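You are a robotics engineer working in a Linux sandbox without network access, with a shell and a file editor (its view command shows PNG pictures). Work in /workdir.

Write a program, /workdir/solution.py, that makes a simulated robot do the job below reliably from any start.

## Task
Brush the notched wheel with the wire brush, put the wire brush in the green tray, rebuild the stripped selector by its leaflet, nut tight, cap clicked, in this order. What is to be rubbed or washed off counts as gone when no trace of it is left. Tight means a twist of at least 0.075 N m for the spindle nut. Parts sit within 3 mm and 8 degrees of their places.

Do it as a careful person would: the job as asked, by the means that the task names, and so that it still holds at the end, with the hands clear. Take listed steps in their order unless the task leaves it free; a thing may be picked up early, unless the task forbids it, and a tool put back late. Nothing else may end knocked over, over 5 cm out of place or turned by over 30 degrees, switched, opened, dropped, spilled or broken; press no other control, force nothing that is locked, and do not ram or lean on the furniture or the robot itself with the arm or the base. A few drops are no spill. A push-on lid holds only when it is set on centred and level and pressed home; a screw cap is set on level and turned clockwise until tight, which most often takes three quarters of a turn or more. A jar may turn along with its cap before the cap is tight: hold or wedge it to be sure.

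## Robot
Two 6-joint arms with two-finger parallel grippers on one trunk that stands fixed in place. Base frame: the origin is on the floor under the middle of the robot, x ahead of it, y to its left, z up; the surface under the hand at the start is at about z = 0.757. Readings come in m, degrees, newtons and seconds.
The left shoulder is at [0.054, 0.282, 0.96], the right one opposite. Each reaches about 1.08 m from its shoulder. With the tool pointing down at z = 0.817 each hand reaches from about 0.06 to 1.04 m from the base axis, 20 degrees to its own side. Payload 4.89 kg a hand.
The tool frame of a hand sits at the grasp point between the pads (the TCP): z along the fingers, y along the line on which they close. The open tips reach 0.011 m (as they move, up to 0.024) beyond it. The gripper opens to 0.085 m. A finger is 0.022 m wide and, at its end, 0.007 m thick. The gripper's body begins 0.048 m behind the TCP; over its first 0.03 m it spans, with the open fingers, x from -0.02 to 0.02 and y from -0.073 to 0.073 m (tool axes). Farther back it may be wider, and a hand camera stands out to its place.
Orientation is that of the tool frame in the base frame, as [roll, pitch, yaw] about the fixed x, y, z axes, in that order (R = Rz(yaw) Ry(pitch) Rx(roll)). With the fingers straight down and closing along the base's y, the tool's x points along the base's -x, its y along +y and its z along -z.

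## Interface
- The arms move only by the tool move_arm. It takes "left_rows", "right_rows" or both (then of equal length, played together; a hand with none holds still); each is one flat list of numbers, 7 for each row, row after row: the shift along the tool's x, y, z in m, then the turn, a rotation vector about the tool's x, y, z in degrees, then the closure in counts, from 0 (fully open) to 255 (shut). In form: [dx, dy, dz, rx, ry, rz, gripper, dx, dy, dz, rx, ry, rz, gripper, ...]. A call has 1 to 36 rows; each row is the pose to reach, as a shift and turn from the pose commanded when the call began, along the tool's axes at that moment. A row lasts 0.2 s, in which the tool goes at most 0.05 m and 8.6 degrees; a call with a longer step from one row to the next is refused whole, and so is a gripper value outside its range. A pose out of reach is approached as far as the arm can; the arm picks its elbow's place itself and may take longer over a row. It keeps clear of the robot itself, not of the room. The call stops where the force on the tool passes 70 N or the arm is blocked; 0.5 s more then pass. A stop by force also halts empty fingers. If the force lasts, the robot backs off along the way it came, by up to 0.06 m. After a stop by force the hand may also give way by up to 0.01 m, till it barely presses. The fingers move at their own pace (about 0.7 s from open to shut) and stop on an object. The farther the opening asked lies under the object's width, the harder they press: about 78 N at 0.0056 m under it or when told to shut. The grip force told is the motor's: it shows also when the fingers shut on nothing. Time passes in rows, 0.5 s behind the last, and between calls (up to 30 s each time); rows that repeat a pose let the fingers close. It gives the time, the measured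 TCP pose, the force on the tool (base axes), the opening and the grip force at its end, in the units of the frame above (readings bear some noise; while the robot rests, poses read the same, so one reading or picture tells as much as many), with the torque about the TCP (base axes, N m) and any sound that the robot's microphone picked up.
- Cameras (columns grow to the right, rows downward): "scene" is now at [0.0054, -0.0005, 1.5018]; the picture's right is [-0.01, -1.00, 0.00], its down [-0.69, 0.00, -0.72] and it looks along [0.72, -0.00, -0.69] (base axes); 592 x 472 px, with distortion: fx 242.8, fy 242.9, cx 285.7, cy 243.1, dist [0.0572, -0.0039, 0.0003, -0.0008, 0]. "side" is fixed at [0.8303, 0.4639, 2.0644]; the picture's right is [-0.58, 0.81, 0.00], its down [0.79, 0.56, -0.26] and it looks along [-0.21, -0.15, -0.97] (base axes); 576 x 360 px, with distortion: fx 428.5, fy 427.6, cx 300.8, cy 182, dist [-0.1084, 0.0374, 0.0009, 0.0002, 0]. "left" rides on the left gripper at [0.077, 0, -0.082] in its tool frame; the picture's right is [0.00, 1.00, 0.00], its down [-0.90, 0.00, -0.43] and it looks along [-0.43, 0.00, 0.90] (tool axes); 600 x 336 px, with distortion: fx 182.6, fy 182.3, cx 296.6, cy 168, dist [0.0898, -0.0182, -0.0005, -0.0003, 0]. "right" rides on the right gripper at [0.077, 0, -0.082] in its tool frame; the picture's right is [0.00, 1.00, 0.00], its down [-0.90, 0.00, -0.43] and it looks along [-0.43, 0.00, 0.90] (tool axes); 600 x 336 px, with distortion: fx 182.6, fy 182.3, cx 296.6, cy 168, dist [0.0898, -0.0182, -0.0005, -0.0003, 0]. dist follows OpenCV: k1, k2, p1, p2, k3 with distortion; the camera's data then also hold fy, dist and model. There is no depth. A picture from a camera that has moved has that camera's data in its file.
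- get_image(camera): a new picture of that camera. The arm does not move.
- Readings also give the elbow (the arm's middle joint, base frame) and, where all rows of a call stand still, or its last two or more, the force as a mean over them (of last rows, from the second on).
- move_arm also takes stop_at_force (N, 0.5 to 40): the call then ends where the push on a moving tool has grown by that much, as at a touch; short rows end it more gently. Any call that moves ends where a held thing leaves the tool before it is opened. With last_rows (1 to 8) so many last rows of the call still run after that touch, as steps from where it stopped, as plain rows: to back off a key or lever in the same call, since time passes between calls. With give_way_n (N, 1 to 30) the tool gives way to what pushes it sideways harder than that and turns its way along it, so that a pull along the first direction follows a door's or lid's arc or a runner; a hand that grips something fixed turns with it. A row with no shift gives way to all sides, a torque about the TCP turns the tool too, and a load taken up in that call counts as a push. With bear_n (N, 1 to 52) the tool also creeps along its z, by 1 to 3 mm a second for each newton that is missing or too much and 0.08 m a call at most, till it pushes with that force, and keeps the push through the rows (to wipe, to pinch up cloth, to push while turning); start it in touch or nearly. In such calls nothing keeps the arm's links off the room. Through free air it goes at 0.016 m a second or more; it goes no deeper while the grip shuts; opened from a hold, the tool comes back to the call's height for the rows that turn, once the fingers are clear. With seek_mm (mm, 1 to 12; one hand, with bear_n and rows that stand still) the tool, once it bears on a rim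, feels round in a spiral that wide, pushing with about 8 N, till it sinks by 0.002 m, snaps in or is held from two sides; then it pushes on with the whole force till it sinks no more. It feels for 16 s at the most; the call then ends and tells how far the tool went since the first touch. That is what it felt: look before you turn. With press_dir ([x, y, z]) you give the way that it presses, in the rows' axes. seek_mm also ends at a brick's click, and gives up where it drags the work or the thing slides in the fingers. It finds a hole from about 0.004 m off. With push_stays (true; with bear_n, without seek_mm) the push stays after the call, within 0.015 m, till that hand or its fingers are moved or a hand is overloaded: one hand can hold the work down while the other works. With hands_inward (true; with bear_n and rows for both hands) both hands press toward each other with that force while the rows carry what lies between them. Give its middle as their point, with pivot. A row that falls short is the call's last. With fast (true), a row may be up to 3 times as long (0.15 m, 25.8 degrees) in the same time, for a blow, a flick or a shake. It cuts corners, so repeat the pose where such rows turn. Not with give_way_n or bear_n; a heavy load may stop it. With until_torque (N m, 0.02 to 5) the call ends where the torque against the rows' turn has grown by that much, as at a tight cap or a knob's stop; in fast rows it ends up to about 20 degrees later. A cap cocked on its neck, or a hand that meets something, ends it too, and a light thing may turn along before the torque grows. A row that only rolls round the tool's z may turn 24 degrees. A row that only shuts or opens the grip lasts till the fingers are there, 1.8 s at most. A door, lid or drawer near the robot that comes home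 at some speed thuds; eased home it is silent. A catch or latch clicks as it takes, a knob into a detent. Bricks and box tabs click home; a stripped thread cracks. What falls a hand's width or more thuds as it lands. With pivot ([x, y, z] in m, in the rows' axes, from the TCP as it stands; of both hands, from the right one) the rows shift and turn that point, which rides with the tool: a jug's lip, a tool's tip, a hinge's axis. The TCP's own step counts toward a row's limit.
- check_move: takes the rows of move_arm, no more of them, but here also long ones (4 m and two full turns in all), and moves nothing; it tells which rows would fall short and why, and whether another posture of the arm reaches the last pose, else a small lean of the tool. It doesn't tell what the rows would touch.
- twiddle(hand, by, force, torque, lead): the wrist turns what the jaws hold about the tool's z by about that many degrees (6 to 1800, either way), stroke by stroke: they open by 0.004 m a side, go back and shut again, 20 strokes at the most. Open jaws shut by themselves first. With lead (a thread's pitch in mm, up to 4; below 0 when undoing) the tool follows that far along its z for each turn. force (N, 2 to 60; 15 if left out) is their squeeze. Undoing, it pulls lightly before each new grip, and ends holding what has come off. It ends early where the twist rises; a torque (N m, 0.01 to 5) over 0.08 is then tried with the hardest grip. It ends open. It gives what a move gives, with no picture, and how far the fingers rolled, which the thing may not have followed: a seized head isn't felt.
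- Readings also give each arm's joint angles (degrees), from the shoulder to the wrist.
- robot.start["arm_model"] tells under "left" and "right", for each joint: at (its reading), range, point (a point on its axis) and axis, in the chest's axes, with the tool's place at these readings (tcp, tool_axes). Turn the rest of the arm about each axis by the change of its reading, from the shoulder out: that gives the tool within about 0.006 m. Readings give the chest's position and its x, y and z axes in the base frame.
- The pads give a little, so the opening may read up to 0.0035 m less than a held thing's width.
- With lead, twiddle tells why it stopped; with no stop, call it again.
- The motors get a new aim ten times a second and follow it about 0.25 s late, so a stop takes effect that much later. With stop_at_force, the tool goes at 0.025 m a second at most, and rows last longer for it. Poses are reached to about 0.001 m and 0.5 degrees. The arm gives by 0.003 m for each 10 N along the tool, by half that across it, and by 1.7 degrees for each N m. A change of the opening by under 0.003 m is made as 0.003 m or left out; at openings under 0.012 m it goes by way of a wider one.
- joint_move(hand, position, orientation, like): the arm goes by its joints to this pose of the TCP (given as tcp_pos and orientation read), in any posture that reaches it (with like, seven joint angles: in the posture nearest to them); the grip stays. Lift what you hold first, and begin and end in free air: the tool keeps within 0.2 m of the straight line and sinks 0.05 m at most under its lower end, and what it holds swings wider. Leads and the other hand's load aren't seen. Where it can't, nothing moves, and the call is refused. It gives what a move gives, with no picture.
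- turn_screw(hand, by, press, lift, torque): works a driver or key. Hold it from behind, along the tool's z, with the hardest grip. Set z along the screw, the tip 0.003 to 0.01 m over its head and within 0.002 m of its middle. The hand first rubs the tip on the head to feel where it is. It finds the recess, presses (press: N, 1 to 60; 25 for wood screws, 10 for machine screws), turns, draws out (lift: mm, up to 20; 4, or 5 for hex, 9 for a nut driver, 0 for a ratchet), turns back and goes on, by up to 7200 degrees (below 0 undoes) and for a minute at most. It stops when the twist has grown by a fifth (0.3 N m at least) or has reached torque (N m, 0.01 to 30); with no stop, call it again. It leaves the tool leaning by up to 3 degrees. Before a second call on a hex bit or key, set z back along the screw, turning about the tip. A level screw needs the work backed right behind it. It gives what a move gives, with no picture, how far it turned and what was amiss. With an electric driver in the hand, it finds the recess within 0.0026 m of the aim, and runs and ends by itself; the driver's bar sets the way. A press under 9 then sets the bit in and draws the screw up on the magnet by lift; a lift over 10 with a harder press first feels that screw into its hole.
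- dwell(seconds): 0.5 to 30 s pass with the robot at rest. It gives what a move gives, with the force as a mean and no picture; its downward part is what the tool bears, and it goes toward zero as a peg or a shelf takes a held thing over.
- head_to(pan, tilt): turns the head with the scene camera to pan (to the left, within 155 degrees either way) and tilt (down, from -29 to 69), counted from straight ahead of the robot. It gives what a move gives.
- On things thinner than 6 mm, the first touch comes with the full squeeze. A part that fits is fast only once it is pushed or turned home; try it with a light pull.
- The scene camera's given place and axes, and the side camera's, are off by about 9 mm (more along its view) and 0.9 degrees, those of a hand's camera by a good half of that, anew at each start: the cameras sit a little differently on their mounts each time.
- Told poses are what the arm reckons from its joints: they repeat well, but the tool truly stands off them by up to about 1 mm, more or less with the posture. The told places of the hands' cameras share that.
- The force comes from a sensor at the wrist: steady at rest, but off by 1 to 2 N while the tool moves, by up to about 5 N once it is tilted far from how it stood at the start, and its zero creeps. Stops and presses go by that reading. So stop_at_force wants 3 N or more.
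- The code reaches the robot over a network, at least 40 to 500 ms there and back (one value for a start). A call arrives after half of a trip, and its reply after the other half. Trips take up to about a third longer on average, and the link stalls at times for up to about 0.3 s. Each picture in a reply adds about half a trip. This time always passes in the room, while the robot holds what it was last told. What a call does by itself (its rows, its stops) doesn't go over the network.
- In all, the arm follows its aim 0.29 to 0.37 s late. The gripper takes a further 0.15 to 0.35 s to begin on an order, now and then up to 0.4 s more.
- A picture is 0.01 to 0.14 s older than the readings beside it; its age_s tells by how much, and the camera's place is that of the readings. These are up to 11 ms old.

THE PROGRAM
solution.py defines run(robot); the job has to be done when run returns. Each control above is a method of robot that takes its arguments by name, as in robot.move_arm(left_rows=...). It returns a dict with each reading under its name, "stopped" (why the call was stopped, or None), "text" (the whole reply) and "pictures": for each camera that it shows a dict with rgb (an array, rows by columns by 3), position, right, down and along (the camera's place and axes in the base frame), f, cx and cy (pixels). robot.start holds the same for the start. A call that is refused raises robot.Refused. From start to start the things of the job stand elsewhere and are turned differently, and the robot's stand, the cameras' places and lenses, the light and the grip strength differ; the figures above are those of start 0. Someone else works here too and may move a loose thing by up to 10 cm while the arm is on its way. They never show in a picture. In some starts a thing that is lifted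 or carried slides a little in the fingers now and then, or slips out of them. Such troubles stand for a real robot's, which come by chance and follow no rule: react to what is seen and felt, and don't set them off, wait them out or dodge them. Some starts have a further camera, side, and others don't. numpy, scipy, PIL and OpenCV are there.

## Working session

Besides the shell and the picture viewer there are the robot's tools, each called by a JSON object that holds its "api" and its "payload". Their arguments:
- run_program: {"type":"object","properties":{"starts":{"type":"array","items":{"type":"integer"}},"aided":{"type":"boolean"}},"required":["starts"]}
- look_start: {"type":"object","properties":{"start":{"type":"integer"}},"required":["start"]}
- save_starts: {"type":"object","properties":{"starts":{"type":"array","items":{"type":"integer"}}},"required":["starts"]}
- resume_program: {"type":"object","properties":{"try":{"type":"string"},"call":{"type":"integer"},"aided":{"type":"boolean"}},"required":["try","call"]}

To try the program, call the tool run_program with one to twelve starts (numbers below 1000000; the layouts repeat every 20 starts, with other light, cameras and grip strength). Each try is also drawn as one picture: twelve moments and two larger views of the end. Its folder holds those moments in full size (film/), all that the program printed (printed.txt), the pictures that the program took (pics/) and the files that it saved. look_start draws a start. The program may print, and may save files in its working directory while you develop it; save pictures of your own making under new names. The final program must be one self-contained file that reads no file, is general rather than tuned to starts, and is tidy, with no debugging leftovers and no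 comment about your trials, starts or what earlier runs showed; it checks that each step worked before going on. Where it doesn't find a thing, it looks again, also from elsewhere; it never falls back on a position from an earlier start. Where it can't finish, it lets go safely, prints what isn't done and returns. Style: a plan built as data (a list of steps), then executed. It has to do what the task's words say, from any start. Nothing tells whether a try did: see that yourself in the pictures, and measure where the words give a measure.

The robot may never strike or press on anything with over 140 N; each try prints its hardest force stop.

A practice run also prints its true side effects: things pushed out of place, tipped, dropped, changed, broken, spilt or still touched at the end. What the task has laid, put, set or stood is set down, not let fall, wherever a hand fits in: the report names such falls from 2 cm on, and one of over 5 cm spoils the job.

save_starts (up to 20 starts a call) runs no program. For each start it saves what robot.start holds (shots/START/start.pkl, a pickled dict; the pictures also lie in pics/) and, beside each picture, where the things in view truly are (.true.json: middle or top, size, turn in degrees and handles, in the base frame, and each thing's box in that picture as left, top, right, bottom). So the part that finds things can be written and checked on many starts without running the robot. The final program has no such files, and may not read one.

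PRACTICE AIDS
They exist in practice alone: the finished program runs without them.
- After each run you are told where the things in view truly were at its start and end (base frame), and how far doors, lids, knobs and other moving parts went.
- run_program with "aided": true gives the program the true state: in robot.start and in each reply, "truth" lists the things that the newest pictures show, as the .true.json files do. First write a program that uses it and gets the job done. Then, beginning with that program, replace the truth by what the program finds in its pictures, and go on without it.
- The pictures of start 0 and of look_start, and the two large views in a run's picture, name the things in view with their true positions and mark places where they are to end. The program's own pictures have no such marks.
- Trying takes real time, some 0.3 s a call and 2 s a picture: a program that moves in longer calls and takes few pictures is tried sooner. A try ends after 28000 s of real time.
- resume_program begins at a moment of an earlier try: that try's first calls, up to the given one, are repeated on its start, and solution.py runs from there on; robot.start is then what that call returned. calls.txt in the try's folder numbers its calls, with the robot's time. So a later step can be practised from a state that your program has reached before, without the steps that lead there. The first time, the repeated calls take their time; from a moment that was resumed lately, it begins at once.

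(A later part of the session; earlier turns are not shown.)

```bash
cd /workdir && ls -la . src x && cat build.sh && cat src/00_base.py src/10_view.py
```

```text
.:
total 148
drwxr-xr-x 10 agent agent  4096 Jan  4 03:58 .
drwxr-xr-x 22 root  root   4096 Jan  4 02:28 ..
drwxr-xr-x  2 agent agent  4096 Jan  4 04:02 __pycache__
-rwxr-xr-x  1 agent agent    75 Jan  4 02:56 build.sh
-rw-r--r--  1 agent agent  2736 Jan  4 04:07 dev.py
-rw-r--r--  1 agent agent   943 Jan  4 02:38 geo.py
-rw-r--r--  1 agent agent   636 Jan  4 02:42 leaf.py
-rw-r--r--  1 agent agent  1973 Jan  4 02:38 lib0.py
-rw-r--r--  1 agent agent   806 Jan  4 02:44 mont.py
drwxr-xr-x  2 agent agent  4096 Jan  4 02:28 pics
drwxr-xr-x 31 agent agent  4096 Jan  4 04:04 runs
-rw-r--r--  1 agent agent   192 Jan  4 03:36 sh.py
-rw-r--r--  1 agent agent  2076 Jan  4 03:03 shapefit.py
drwxr-xr-x 34 agent agent  4096 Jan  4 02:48 shots
-rw-r--r--  1 agent agent 36060 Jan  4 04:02 solution.py
drwxr-xr-x  2 agent agent  4096 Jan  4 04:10 src
drwxr-xr-x  3 agent agent  4096 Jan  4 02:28 start0
-rw-r--r--  1 agent agent   931 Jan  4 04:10 t.py
-rw-r--r--  1 agent agent   992 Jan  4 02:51 t1.py
-rw-r--r--  1 agent agent  1214 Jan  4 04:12 t2.py
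-rw-r--r--  1 agent agent  4156 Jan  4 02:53 t3.py
-rw-r--r--  1 agent agent   834 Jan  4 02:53 t4.py
-rw-r--r--  1 agent agent  1328 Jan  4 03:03 t5.py
-rw-r--r--  1 agent agent   977 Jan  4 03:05 t6.py
-rw-r--r--  1 agent agent  1017 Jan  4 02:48 tab.py
drwxr-xr-x  2 agent agent  4096 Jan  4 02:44 v
drwxr-xr-x  2 agent agent  4096 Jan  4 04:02 x

src:
total 72
drwxr-xr-x  2 agent agent  4096 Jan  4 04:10 .
drwxr-xr-x 10 agent agent  4096 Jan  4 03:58 ..
-rw-r--r--  1 agent agent  2318 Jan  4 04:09 00_base.py
-rw-r--r--  1 agent agent  9246 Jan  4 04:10 10_view.py
-rw-r--r--  1 agent agent 12700 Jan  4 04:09 20_model.py
-rw-r--r--  1 agent agent  3430 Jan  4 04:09 25_parts.py
-rw-r--r--  1 agent agent  2401 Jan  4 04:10 27_kinds.py
-rw-r--r--  1 agent agent  1803 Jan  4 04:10 30_find.py
-rw-r--r--  1 agent agent  2337 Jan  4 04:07 32_clutter.py
-rw-r--r--  1 agent agent  6031 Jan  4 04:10 34_search.py
-rw-r--r--  1 agent agent  4311 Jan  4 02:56 40_hand.py

x:
total 52
drwxr-xr-x  2 agent agent 4096 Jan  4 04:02 .
drwxr-xr-x 10 agent agent 4096 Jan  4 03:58 ..
-rw-r--r--  1 agent agent 2578 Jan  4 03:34 cal.py
-rw-r--r--  1 agent agent  602 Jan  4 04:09 dbg.py
-rw-r--r--  1 agent agent 2386 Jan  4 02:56 e1.py
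-rw-r--r--  1 agent agent 1586 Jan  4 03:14 e2.py
-rw-r--r--  1 agent agent 2769 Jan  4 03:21 e3.py
-rw-r--r--  1 agent agent  958 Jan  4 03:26 e4.py
-rw-r--r--  1 agent agent  842 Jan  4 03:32 e5.py
-rw-r--r--  1 agent agent 1356 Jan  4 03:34 e6.py
-rw-r--r--  1 agent agent 1425 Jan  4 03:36 e7.py
-rw-r--r--  1 agent agent 3323 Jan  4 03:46 e8.py
-rw-r--r--  1 agent agent 1724 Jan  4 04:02 e9.py
#!/bin/sh
cat src/*.py $@ > solution.py; python3 -m py_compile solution.py
"""Brush the notched wheel, put the brush in the tray and rebuild the gear selector.

Lengths are in mm and angles in degrees; poses are 4 x 4 matrices in the base frame.
The hand cameras are calibrated on the bench's grain, parts are found by fitting edge
models to several pictures, and PLAN (at the end of the file) lists the steps of the job.
"""
import itertools
from functools import cached_property

import cv2
import numpy as np
from scipy import ndimage
from scipy.spatial.transform import Rotation

# ---------------------------------------------------------------- geometry

X, Y, Z = np.eye(3)


def shift(x=0.0, y=0.0, z=0.0):
    pose = np.eye(4)
    pose[:3, 3] = x, y, z
    return pose


def turn(axis, degrees=1.0):
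    pose = np.eye(4)
    pose[:3, :3] = cv2.Rodrigues(np.radians(np.asarray(axis, float) * degrees))[0]
    return pose


def inv(pose):
    out = np.eye(4)
    out[:3, :3] = pose[:3, :3].T
    out[:3, 3] = -pose[:3, :3].T @ pose[:3, 3]
    return out


def apply(pose, points):
    return np.asarray(points, float) @ pose[:3, :3].T + pose[:3, 3]


def rotvec(pose):
    return Rotation.from_matrix(pose[:3, :3]).as_rotvec(degrees=True)


def nudge(step):
    """The pose of a small step: three shifts, then three turns."""
    return shift(*step[:3]) @ turn(step[3:6])


def unit(v):
    return v / np.maximum(np.linalg.norm(v, axis=-1, keepdims=True), 1e-12)


def length(v):
    return np.linalg.norm(v, axis=-1)


def wrap(degrees, period=360.0):
    return (degrees + period / 2) % period - period / 2


def heading(v):
    return np.degrees(np.arctan2(v[1], v[0]))


def angle(a, b):
    return np.degrees(np.arccos(np.clip(unit(a) @ unit(b), -1, 1)))


def robust_solve(residuals, x, scales, steps):
    """Gauss-Newton with Cauchy weights; residuals(x) gives (data rows, prior terms)."""
    x = np.array(x, float)
    for scale in scales:
        data, prior = residuals(x)
        weight = (1 + (data ** 2).sum(1, keepdims=True) / scale ** 2) ** -0.5
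        base = np.r_[(data * weight).ravel(), prior]
        columns = []
        for step in np.diag(steps):
            data, prior = residuals(x + step)
            columns.append(np.r_[(data * weight).ravel(), prior] - base)
        x -= np.linalg.lstsq(np.array(columns).T, base, rcond=None)[0] * steps
    return x


# ---------------------------------------------------------------- pictures

FULL_GAP = 85.0
MOUNT = shift(77, -1.3, -82.2) @ turn(Y, -25.5) @ turn(Z, 90)


def tip_reach(gap):
    """How far the finger tips stand beyond the TCP at this opening."""
    return np.sqrt(57.15 ** 2 - (gap / 2 - 5.5) ** 2) - 32.6


def corners(xs, ys, zs):
    return np.array(list(itertools.product(xs, ys, zs)), float)


class View:
    """One picture with its camera; fix is the calibrated error of the camera's mount."""

    def __init__(self, picture, fix=None, tool=None, gap=FULL_GAP):
        self.rgb = np.asarray(picture["rgb"]).astype(np.float32)
        self.told = np.eye(4)
        axes = np.array([picture["right"], picture["down"], picture["along"]]).T
        self.told[:3, :3] = Rotation.from_matrix(axes).as_matrix()
        self.told[:3, 3] = np.asarray(picture["position"]) * 1000
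        self.focal = np.array([picture["f"], picture.get("fy", picture["f"])])
        self.centre = np.array([picture["cx"], picture["cy"]]) - 0.25
        self.dist = np.asarray(picture.get("dist", np.zeros(5)), float)
        self.tool, self.gap = tool, gap
        self.correct(np.eye(4) if fix is None else fix)

    def correct(self, fix):
        self.pose = self.told @ fix
        self.eye = self.pose[:3, 3]
        self.free = self._free_of_fingers()

    def _free_of_fingers(self):
        free = np.ones(self.rgb.shape[:2], np.uint8)
        if self.tool is not None:
            half, tip = self.gap / 2, tip_reach(self.gap)
            boxes = [corners((-12, 12), (half - 0.6, half + 8.5), (tip - 39, tip + 0.8)),
                     corners((-9, 9), (half + 6, half + 17), (tip - 60, tip - 4)),
                     corners((-20, 20), (half + 2, half + 34), (-70, tip - 37)),
                     corners((-20, 20), (half - 8, half + 34), (-70, tip - 52)),
                     corners((-30, 30), (0, 45), (-75, -56))]
            for box, side in itertools.product(boxes, (1, -1)):
                outline = self.project(apply(self.tool, box * [1, side, 1]))
                cv2.fillConvexPoly(free, cv2.convexHull(np.round(outline).astype(np.int32)), 0)
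        return free

    def _distort(self, x, y):
        k1, k2, p1, p2 = self.dist[:4]
        r2 = x * x + y * y
        gain = 1 + k1 * r2 + k2 * r2 * r2
        return (x * gain + 2 * p1 * x * y + p2 * (r2 + 2 * x * x),
                y * gain + p1 * (r2 + 2 * y * y) + 2 * p2 * x * y)

    def project(self, points):
        q = (points - self.eye) @ self.pose[:3, :3]
        depth = np.maximum(q[..., 2], 1.0)
        x, y = np.clip(q[..., 0] / depth, -1.8, 1.8), np.clip(q[..., 1] / depth, -1.2, 1.2)
        return np.stack(self._distort(x, y), -1) * self.focal + self.centre

    def local_rays(self, pixels):
        wanted = (np.asarray(pixels, float) - self.centre) / self.focal
        flat = wanted.copy()
        for _ in range(10):
            flat += wanted - np.stack(self._distort(flat[..., 0], flat[..., 1]), -1)
        return np.concatenate([flat, np.ones_like(flat[..., :1])], -1)

    def on_level(self, pixels, z):
        rays = self.local_rays(pixels) @ self.pose[:3, :3].T
        return self.eye + rays * (z - self.eye[2]) / np.minimum(rays[..., 2:], -1e-3)

    def sees(self, pixels):
        return sample(self.free, pixels, cv2.INTER_NEAREST) > 0

    @cached_property
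    def tint(self):
        """Lightness, warmth and greenness of each pixel, against the picture's usual grey."""
        logs = np.log(self.rgb + 8)
        tint = np.stack([logs.mean(2), logs[..., 0] - logs[..., 2], logs[..., 1] - logs[..., ::2].mean(2)], -1)
        grey = (self.free > 0) & (np.abs(tint[..., 1] - 0.05) < 0.22) & (tint[..., 0] > 3.8)
        return tint - np.median(tint[grey], axis=0) if grey.any() else tint

    @cached_property
    def edge_field(self):
        """Complex numbers: how distinct the edge at each pixel is, at twice the angle of its normal."""
        logs = blur(np.log(self.rgb + 25), 0.6)
        dx, dy = (cv2.Scharr(logs, -1, *order, scale=1 / 32) for order in ((1, 0), (0, 1)))
        field = ((dx + 1j * dy) ** 2).mean(2)
        return (field / (cv2.dilate(np.abs(field), np.ones((3, 3))) + 0.025 ** 2) * self.free).astype(np.complex64)

    @cached_property
    def soft_edges(self):
        return blur(self.edge_field, 0.7).astype(np.complex64)

    def shows(self, point, radius):
        """The share of a ball round this point that is in plain view."""
        return self.sees(self.project(point + radius * 0.6 * corners(*[(-1, 0, 1)] * 3))).mean()

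    def colours(self, points):
        """The colours at these points, and which of them are in plain view."""
        pixels = self.project(points)
        return sample(self.rgb, pixels), self.sees(pixels)


def sample(image, pixels, mode=cv2.INTER_LINEAR):
    pixels = np.asarray(pixels, np.float32)
    flat = pixels.reshape(-1, 2)
    padded = np.resize(flat, (len(flat) // 256 + 1, 256, 2))
    border = cv2.BORDER_CONSTANT if mode == cv2.INTER_NEAREST else cv2.BORDER_REPLICATE
    values = cv2.remap(image, padded, None, mode, borderMode=border)
    return values.reshape(-1, *image.shape[2:])[:len(flat)].reshape(pixels.shape[:-1] + image.shape[2:])


def level_grid(frame, xs, ys, z=0.0, step=1.0):
    gx, gy = np.meshgrid(np.arange(*xs, step), np.arange(*ys, step))
    return apply(frame, np.stack([gx, gy, np.full(gx.shape, float(z))], -1))


def blur(image, sigma):
    if np.iscomplexobj(image):
        return blur(image.real, sigma) + 1j * blur(image.imag, sigma)
    return cv2.GaussianBlur(image, (0, 0), sigma)


def match_grain(views, centre, z, reach):
    """Find patches of the bench's grain again in the other views."""
    half, size = 14, 210
    grid = level_grid(shift(*centre[:2]), (-size, size), (-size, size), z)
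    grains, usable = [], []
    for view in views:
        rgb, seen = view.colours(grid)
        grey = np.log(rgb.mean(2) + 15)
        grains.append(blur(grey, 1.2) - blur(grey, 4))
        seen &= length(grid[..., :2] - view.eye[:2]) < 1.6 * (view.eye[2] - z)
        usable.append(cv2.erode(seen.astype(np.uint8), np.ones((2 * half + 15,) * 2)))
    matches = []
    for row, col in itertools.product(range(40, 2 * size - 40, 16), repeat=2):
        seen = sorted((i for i in range(len(views)) if usable[i][row, col]),
                      key=lambda i: length(views[i].eye - grid[row, col]))
        for first, other in zip(seen[:1] * len(seen), seen[1:]):
            wide = half + reach
            fit = cv2.matchTemplate(grains[other][row - wide:row + wide + 1, col - wide:col + wide + 1],
                                    grains[first][row - half:row + half + 1, col - half:col + half + 1],
                                    cv2.TM_CCOEFF_NORMED)
            _, best, _, (u, v) = cv2.minMaxLoc(fit)
            if best < 0.7 or min(u, v) < 1 or max(u, v) >= 2 * reach:
                continue
            q = fit[v - 1:v + 2, u - 1:u + 2].astype(float)
            slope = np.array([q[1, 2] - q[1, 0], q[2, 1] - q[0, 1]]) / 2
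            mixed = (q[0, 2] + q[2, 0] - q[0, 0] - q[2, 2]) / 4
            sharp, axes = np.linalg.eigh([[2 * q[1, 1] - q[1, 0] - q[1, 2], mixed],
                                          [mixed, 2 * q[1, 1] - q[0, 1] - q[2, 1]]])
            offset = axes @ np.clip(axes.T @ slope / np.maximum(sharp, 0.02), -1, 1) + [u - reach, v - reach]
            rays = [views[i].local_rays(views[i].project(grid[row, col] + [*d, 0]))
                    for i, d in ((first, (0, 0)), (other, offset))]
            trust = (axes * np.sqrt(np.maximum(sharp - 0.02, 0) / (1.05 - best))).T
            matches.append((first, other, *rays, trust))
    return [np.array(column) for column in zip(*matches)]


def calibrate(views, centre):
    """The error of a hand camera's mount and the bench's height, from views of its grain."""
    told = np.array([view.told for view in views])
    x = np.r_[np.zeros(6), centre[2]]

    def residuals(x):
        poses = told @ nudge(x)

        def hits(index, local):
            rays, eyes = np.einsum("nij,nj->ni", poses[index, :3, :3], local), poses[index, :3, 3]
            slopes = rays[:, :2] / rays[:, 2:]
            return eyes[:, :2] + slopes * (x[6] - eyes[:, 2:]), slopes

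        (a, slope_a), (b, slope_b) = hits(first, first_rays), hits(other, other_rays)
        miss = np.einsum("nij,nj->ni", trust, a - b)
        if boards_count:
            raised = miss + 8.7 * np.einsum("nij,nj->ni", trust, slope_a - slope_b)
            miss = np.where((length(miss) < length(raised))[:, None], miss, raised)
        return miss, x[:6] * [0.02, 0.02, 0.02, 0.2, 0.2, 0.2]

    for reach, boards_count in ((24, False), (10, False), (10, True)):
        found = match_grain(views, centre, x[6], reach)
        if not found or len(found[0]) < 40:
            return None
        first, other, first_rays, other_rays, trust = found
        scales = [0.5, 0.3, 0.3, 0.3] if boards_count else [5, 3, 2, 1, 1, 0.5, 0.5, 0.3, 0.3]
        x = robust_solve(residuals, x, scales, np.full(7, 0.01))
        for view in views:
            view.correct(nudge(x))
    if np.median(length(residuals(x)[0])) > 0.7:
        return None
    return nudge(x), x[6]
```

```bash
cd /workdir && cat src/20_model.py src/25_parts.py
```

```text
# ---------------------------------------------------------------- edge models

def disc(radius, x=0.0, y=0.0, sides=32):
    a = np.arange(sides) * 2 * np.pi / sides
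    return np.c_[x + radius * np.cos(a), y + radius * np.sin(a)]


def slab(x0, x1, y0, y1, radius=0.0):
    if not radius:
        return np.array([(x1, y1), (x0, y1), (x0, y0), (x1, y0)], float)
    inner = slab(x0 + radius, x1 - radius, y0 + radius, y1 - radius)
    arcs = np.radians(np.arange(4)[:, None] * 90 + np.linspace(0, 90, 6))
    return (inner[:, None] + radius * np.stack([np.cos(arcs), np.sin(arcs)], -1)).reshape(-1, 2)


def link(a, b, radius):
    start = heading(np.subtract(b, a)) - 90
    arc = np.radians(start + np.linspace(0, 180, 13))
    rim = radius * np.c_[np.cos(arc), np.sin(arc)]
    return np.r_[b + rim, a - rim]


def keyed(radius, flat):
    """A round section with two flats that face along x."""
    first = np.arccos(flat / radius)
    arc = np.linspace(first, np.pi - first, 9)
    rim = radius * np.c_[np.cos(arc), np.sin(arc)]
    return np.r_[rim, -rim]


class Prism:
    """An outline drawn out from z0 to z1, with bores and rounded rims."""

    def __init__(self, outline, z0, z1, fillet=0.0, bores=(), pose=np.eye(4), edges=True):
        self.outline, self.z0, self.z1, self.fillet = np.asarray(outline, float), z0, z1, fillet
        self.bores, self.pose, self.edges = bores, pose, edges

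    def edge_samples(self, spacing):
        """Rows of: point, tangent, the two faces' normals, rim radius, whether it is a crease."""
        rows = []
        for loop in [self.outline] + [bore[::-1] for bore in self.bores]:
            loop = np.c_[loop, np.zeros(len(loop))]
            sides = np.roll(loop, -1, 0) - loop
            normals = np.cross(unit(sides), Z)
            run = np.r_[0, np.cumsum(length(sides))]
            count = int(run[-1] / spacing + 0.37) + 1
            at = (np.arange(count) + 0.43) * run[-1] / count
            index = np.searchsorted(run, at) - 1
            points = loop[index] + unit(sides)[index] * (at - run[index])[:, None]
            for z, face in ((self.z0, -Z), (self.z1, Z)):
                core = points + z * Z - self.fillet * (normals[index] + face)
                rows += [(*p, *t, *n, *face, self.fillet, 1) for p, t, n in zip(core, unit(sides)[index], normals[index])]
            low, high = self.z0 + self.fillet, self.z1 - self.fillet
            count = int((high - low) / spacing + 0.37) + 1
            for point, before, after in zip(loop, np.roll(normals, 1, 0), normals):
                if np.cross(before, after)[2] > 1e-6:
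                    rows += [(*point[:2], z, *Z, *before, *after, 0, before @ after < 0.75)
                             for z in low + (np.arange(count) + 0.5) * (high - low) / count]
        rows = np.array(rows, float)
        rows[:, :12] = (rows[:, :12].reshape(-1, 3) @ self.pose[:3, :3].T).reshape(-1, 12)
        rows[:, :3] += self.pose[:3, 3]
        return rows

    def vertices(self):
        return apply(self.pose, [(*p, z) for p in self.outline for z in (self.z0, self.z1)])

    def contains(self, points, cell):
        local = apply(inv(self.pose), points)
        low = self.outline.min(0) - 2 * cell
        section = np.zeros((np.ptp(self.outline, axis=0) * 4 / cell).astype(int)[::-1] + 16, np.uint8)
        for loop, value in [(self.outline, 1)] + [(bore, 0) for bore in self.bores]:
            cv2.fillPoly(section, [np.round((loop - low) * 4 / cell).astype(np.int32)], value)
        depth = cv2.distanceTransform(section, cv2.DIST_L2, 3) * cell / 4
        inward = sample(depth, (local[..., :2] - low) * 4 / cell, cv2.INTER_NEAREST)
        upward = np.minimum(local[..., 2] - self.z0, self.z1 - local[..., 2])
        corner = np.hypot(np.maximum(self.fillet - inward, 0), np.maximum(self.fillet - upward, 0))
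        return (inward > 0) & (upward > 0) & (corner <= self.fillet)


class Model:
    """A union of prisms: it knows which of its edges a camera sees."""

    def __init__(self, prisms, spacing=1.0, cell=0.3):
        self.prisms, self.spacing, self.cell = prisms, spacing, cell
        self.samples = np.vstack([p.edge_samples(spacing) for p in prisms if p.edges])
        self.vertices = np.vstack([p.vertices() for p in prisms])
        self.low, self.high = self.vertices.min(0), self.vertices.max(0)
        self.middle = (self.low + self.high) / 2
        self.radius = length(self.vertices - self.middle).max()

    @cached_property
    def solid(self):
        axes = [np.arange(a - self.cell / 2, b + 1.5 * self.cell, self.cell) for a, b in zip(self.low, self.high)]
        solid = np.zeros([len(a) for a in axes], bool)
        for prism in self.prisms:
            box = prism.vertices()
            part = tuple(slice(*np.searchsorted(a, (lo, hi))) for a, lo, hi in zip(axes, box.min(0), box.max(0)))
            cells = np.stack(np.meshgrid(*[a[s] for a, s in zip(axes, part)], indexing="ij"), -1)
            solid[part] |= prism.contains(cells, self.cell)
        return solid

    @cached_property
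    def skin(self):
        return self.low + (np.argwhere(self.solid & ~ndimage.binary_erosion(self.solid)) - 0.5) * self.cell

    @cached_property
    def mass_centre(self):
        return self.low + (np.argwhere(self.solid).mean(0) - 0.5) * self.cell

    @cached_property
    def feelers(self):
        """A few points of the edges, spread over the whole model."""
        points = self.samples[:, :3] + self.samples[:, 12:13] * (self.samples[:, 6:9] + self.samples[:, 9:12])
        chosen, distance = [], length(points - self.middle)
        for _ in range(48):
            chosen.append(points[distance.argmax()])
            distance = np.minimum(distance, length(points - chosen[-1]))
        return np.array(chosen)

    @cached_property
    def aspects(self):
        """Directions all round, with some edge points and tangents that are seen from each."""
        k = np.arange(200) + 0.5
        height = 1 - k / 100
        directions = np.c_[np.sqrt(1 - height ** 2)[:, None] * np.c_[np.cos(2.4 * k), np.sin(2.4 * k)], height]
        points, tangents = [], []
        for direction in directions:
            seen, along, _, outline, _ = self.edge_points(self.middle + direction * max(220, 4 * self.radius))
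            run = np.cumsum(np.where(outline, 1, 0.4))
            some = np.searchsorted(run, (np.arange(44) + 0.5) / 44 * run[-1])
            points.append(seen[some])
            tangents.append(along[some])
        return directions, np.array(points), np.array(tangents)

    def contains(self, points):
        index = np.clip((points - self.low) / self.cell + 1, 0, np.array(self.solid.shape) - 1).astype(int)
        return self.solid[index[..., 0], index[..., 1], index[..., 2]]

    def hides(self, points, eye):
        """Whether the model stands between these points and the eye."""
        rays = unit(eye - points) + 1e-9
        bounds = (np.array([self.low, self.high])[:, None] - points) / rays
        near, far = np.maximum(bounds.min(0).max(1), 0), bounds.max(0).min(1)
        hidden = far > near
        steps = near[hidden, None] + (far - near)[hidden, None] * np.linspace(0, 1, 28) ** 1.5
        hidden[hidden] = self.contains(points[hidden, None] + rays[hidden, None] * steps[..., None]).any(1)
        return hidden

    def edge_points(self, eye, index=None):
        """Edge points, tangents and outward normals, and which are outlines rather than creases."""
        rows = self.samples if index is None else self.samples[index]
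        core, tangent, first, second = rows[:, :3], rows[:, 3:6], rows[:, 6:9], rows[:, 9:12]
        rays = unit(eye - core)
        facing = np.c_[(first * rays).sum(1), (second * rays).sum(1)]
        outline = (facing.max(1) > 0) & (facing.min(1) <= 0)
        chosen = np.flatnonzero(outline | (rows[:, 13] > 0) & (facing.min(1) > 0.2) | (index is not None))
        across, between = unit(np.cross(tangent[chosen], rays[chosen])), unit((first + second)[chosen])
        across *= np.where((across * between).sum(1, keepdims=True) < 0, -1, 1)
        out = np.where(outline[chosen, None], across, between)
        points = core[chosen] + rows[chosen, 12:13] * out
        keep = ~self.hides(points + 1.5 * self.cell * out, eye) if index is None else slice(None)
        return points[keep], tangent[chosen][keep], across[keep], outline[chosen][keep], chosen[keep]


class Body:
    """A model at a pose and scale."""

    def __init__(self, model, pose, scale=1.0):
        self.model, self.pose, self.scale = model, pose, scale
        self.score = 0.0

    def at(self, pose):
        return Body(self.model, pose, self.scale)

    def world(self, points):
        return apply(self.pose, np.asarray(points, float) * self.scale)

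    def local(self, points):
        return apply(inv(self.pose), points) / self.scale

    def frame(self, x=0.0, y=0.0, z=0.0):
        return self.pose @ shift(x * self.scale, y * self.scale, z * self.scale)

    @property
    def middle(self):
        return self.world(self.model.middle)

    @property
    def foot(self):
        return self.world(self.model.vertices)[:, 2].min()

    def edges(self, view, blockers=()):
        """Visible edge points, their pixels, normals in the picture, and which are outlines."""
        points, tangents, across, outline, index = self.model.edge_points(self.local(view.eye))
        world = self.world(points)
        pixels = view.project(world)
        along = view.project(self.world(points + tangents)) - pixels
        normals = unit(along)[:, ::-1] * [1, -1]
        normals *= np.where(((view.project(self.world(points + across)) - pixels) * normals).sum(1) < 0, -1, 1)[:, None]
        per_mm = view.focal[0] / length(world - view.eye)
        keep = view.sees(pixels) & (length(along) > 0.3 * per_mm)
        for other in blockers:
            keep[keep] = ~other.model.hides(other.local(world[keep] + unit(view.eye - world[keep])), other.local(view.eye))
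        return world[keep], pixels[keep], normals[keep], outline[keep], index[keep]


def find_edges(view, pixels, normals, reach):
    """The offset along each normal to the picture's edge, and how distinct that edge is."""
    steps = np.arange(-reach - 1.5, reach + 1.6, 0.5)
    line = pixels[:, None] + normals[:, None] * steps[:, None]
    side = normals[:, None, ::-1] * [1, -1]
    profile = sum(sample(view.rgb, line + side * k, cv2.INTER_CUBIC) for k in (-1, 0, 1)) / 3
    slope = length(profile[:, 2:] - profile[:, :-2]) / np.sqrt(3)
    before, here, after = slope[:, :-2], slope[:, 1:-1], slope[:, 2:]
    merit = np.where((here >= before) & (here >= after), np.sqrt(here) * np.exp(-0.5 * (steps[2:-2] / reach) ** 2), 0)
    rows, best = np.arange(len(pixels)), merit.argmax(1)
    a, b, c = before[rows, best], here[rows, best], after[rows, best]
    offsets = steps[2:-2][best] + 0.25 * (a - c) / np.minimum(a - 2 * b + c, -1e-6)
    found = merit[rows, best] > 0
    return np.where(found, offsets, 0), found * b ** 2 / (b ** 2 + 25)


def edge_rows(body, view, reach, blockers=()):
    """For each edge point: how it moves in the picture with a shift, turn and growth of the body."""
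    world, pixels, normals, outline, index = body.edges(view, blockers)
    if not len(world):
        return np.zeros((0, 7)), np.zeros(0), np.zeros(0), index
    offsets, trust = find_edges(view, pixels, normals, reach)
    pull = np.stack([((view.project(world + 0.1 * axis) - pixels) * normals).sum(1) * 10 for axis in (X, Y, Z)], 1)
    arm = world - body.middle
    rows = np.c_[pull, np.radians(np.cross(arm, pull)), (pull * arm).sum(1) / 100]
    return rows, offsets, trust * np.where(outline, 1, 0.25), index


FREE = np.diag([5.0, 5, 5, 15, 15, 15, 0])
LEVEL = np.diag([5.0, 5, 0, 0, 0, 15, 0])


def refine(body, views, freedom=FREE, reaches=(4, 3, 3, 2, 2, 1.5, 1.5), blockers=()):
    """Fit a body to the pictures' edges; each row of freedom is a way in which it may move."""
    for reach in reaches:
        rows, offsets, trust, _ = (np.concatenate(c) for c in zip(*(edge_rows(body, v, reach, blockers) for v in views)))
        rows = rows @ freedom.T
        step = np.zeros(len(freedom))
        for spread in (reach / 1.5, reach / 3, reach / 4):
            weight = trust / (1 + ((offsets - rows @ step) / spread) ** 2)
            step = np.linalg.solve((rows.T * weight) @ rows + 4 * np.eye(len(step)), (rows.T * weight) @ offsets)
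        step = step @ freedom
        middle = body.middle + step[:3]
        body = Body(body.model, turn(step[3:6]) @ body.pose, body.scale * (1 + step[6] / 100))
        body.pose = shift(*middle - body.middle) @ body.pose
    return body


# ---------------------------------------------------------------- the parts, at their nominal size
# Each is drawn as it sits in the selector: x to the right, y to the back, z up.

FRONT, SIDE, LYING = turn(X, 90), turn(Z, 90) @ turn(X, 90), turn(Y, 90)
POST, PIN, ROLLER = (-43.7, 26.5), (0, -48.2), (3.2, -26)
SOCKETS = (62, 31.3, 70.5), (62, 9.4, 70.5)
BOARD_SPAN = (-300, 320), (-144.5, 55.5)
SPINDLE_STAND = (210, 10)


def toothed_rim():
    teeth = [(180 + 8.9 * k, 38.5 if k % 2 else 35.5) for k in range(-5, 6)]
    round_part = [(a, 38.5) for a in np.linspace(-135.5, 135.5, 46)[1:-1]]
    return np.array([turn(Z, a)[:2, 0] * radius for a, radius in teeth + round_part])


BOARD = Model([
    Prism(slab(*BOARD_SPAN[0], *BOARD_SPAN[1]), -9, 0, 0.5),
    Prism(slab(196, 224, -4, 24), 0, 18.4, bores=[disc(7, *SPINDLE_STAND)], edges=False),
    Prism(slab(103, 110, -34, 38), 0, 8, edges=False), Prism(slab(150.5, 157.5, -34, 38), 0, 8, edges=False),
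    Prism(disc(6.5, -240, 11), 0, 9.5, edges=False), Prism(disc(3, -240, 11), 0, 18, edges=False),
    Prism(disc(4.3, -110, -100), 0, 8, edges=False)], 6.0, 1.0)
HOUSING = Model([
    Prism(slab(-61.3, 61.3, -41, 44.2, 1.5), 0, 20.2, 1),
    Prism([(-27, -21), (28, -21), (33.2, -12), (36, 0), (34.4, 13), (28.2, 25), (15, 35.4), (0, 38.1), (-46, 34.3),
           (-55, 30), (-58, 21)], 55.5, 62.5, 1, [disc(6.6)]),
    Prism(disc(3.5, *POST), 58, 90, 1),
    Prism(slab(1.6, 39, 55.2, 78, 2), 45.5, 62, 1.5, [disc(3.1, *socket[1:]) for socket in SOCKETS], SIDE),
    Prism([(59.3, 38), (57.5, 46), (55, 48), (31, 62), (-31, 62), (-55, 48), (-57.5, 46), (-59.3, 38), (-55, 32.4),
           (-31, 22), (31, 22), (55, 32.4)], 16, 22.7, 1, [slab(-35.5, 35.5, 24, 53.3, 3)], FRONT),
    Prism(slab(-14.2, 14.2, -31, -21), 10, 23.8, 0.3),
    Prism(np.r_[disc(35)[:17], [(-35, -15), (35, -15)]], 22, 56, edges=False),
    Prism(slab(-58, 58, -15, -10), 10, 48, edges=False)], 2.0, 0.6)
WHEEL = Model([Prism(toothed_rim(), 0, 10, 0.3, [keyed(6.4, 4.3)]), Prism(disc(11), 5, 18, 0.7, [keyed(6.4, 4.3)]),
               Prism(slab(9.3, 23.6, -29.7, -22), 5, 17, 0.5)], 1.5, 0.4)
ARM = Model([Prism(slab(-11, 11, -11, 11, 3.5), 0, 12, 0.9, [keyed(6.4, 4.3)]),
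             Prism(link((0, -14), PIN, 6), 0.1, 9, 0.6), Prism(disc(3, *PIN), 5, 19, 0.8)])
SPINDLE = Model([Prism(disc(6), 15, 40, 0.4), Prism(keyed(5.9, 4.1), 0, 57.4, 0.5), Prism(disc(3.9), 50, 65.5, 1)])
NUT = Model([Prism(disc(7.45, sides=6), 0, 9, 0.8, [disc(4.2)])])
SPRING = Model([Prism(disc(6.4), 0, 13, 0.6, [disc(4.9)])])
CAP = Model([Prism(disc(6.95), 0, 10, 1.4)])
SHOE = Model([Prism(slab(-9, 9, -6, 6, 1.5), 0, 10, 0.4, [disc(3.1)])])
LEVER = Model([Prism(disc(7), 0, 9, 0.8, [disc(3.6)]), Prism(link((1.2, -9), ROLLER, 4.2), 0.6, 5, 0.6),
               Prism(disc(4.5, *ROLLER), -9, 2, 0.5)])
ADJUSTER = Model([Prism(disc(6.35, sides=6), 0, 14, 0.3, pose=LYING @ turn(Z, 90)),
                  Prism(disc(2.85), -14, 2, 1.5, pose=LYING)])
BRUSH = Model([Prism([(-123, 0.5), (-90, 4), (-60, 11), (-30, 18), (0, 19), (30, 18), (123, 18), (123, 30), (30, 28),
                      (0, 27.5), (-30, 27), (-60, 24.5), (-90, 19), (-123, 12)], -8, 8, 2, pose=FRONT),
               Prism(slab(28, 114, -8, 8), 0, 22)], 3.0, 0.6)
TRAY = Model([Prism(slab(-150, 150, -40, 40, 6), 0, 14, 0.5, [slab(-146, 146, -36, 36, 3)]),
              Prism(slab(-148, 148, -38, 38), 0, 4, edges=False)], 5.0, 1.0)
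```

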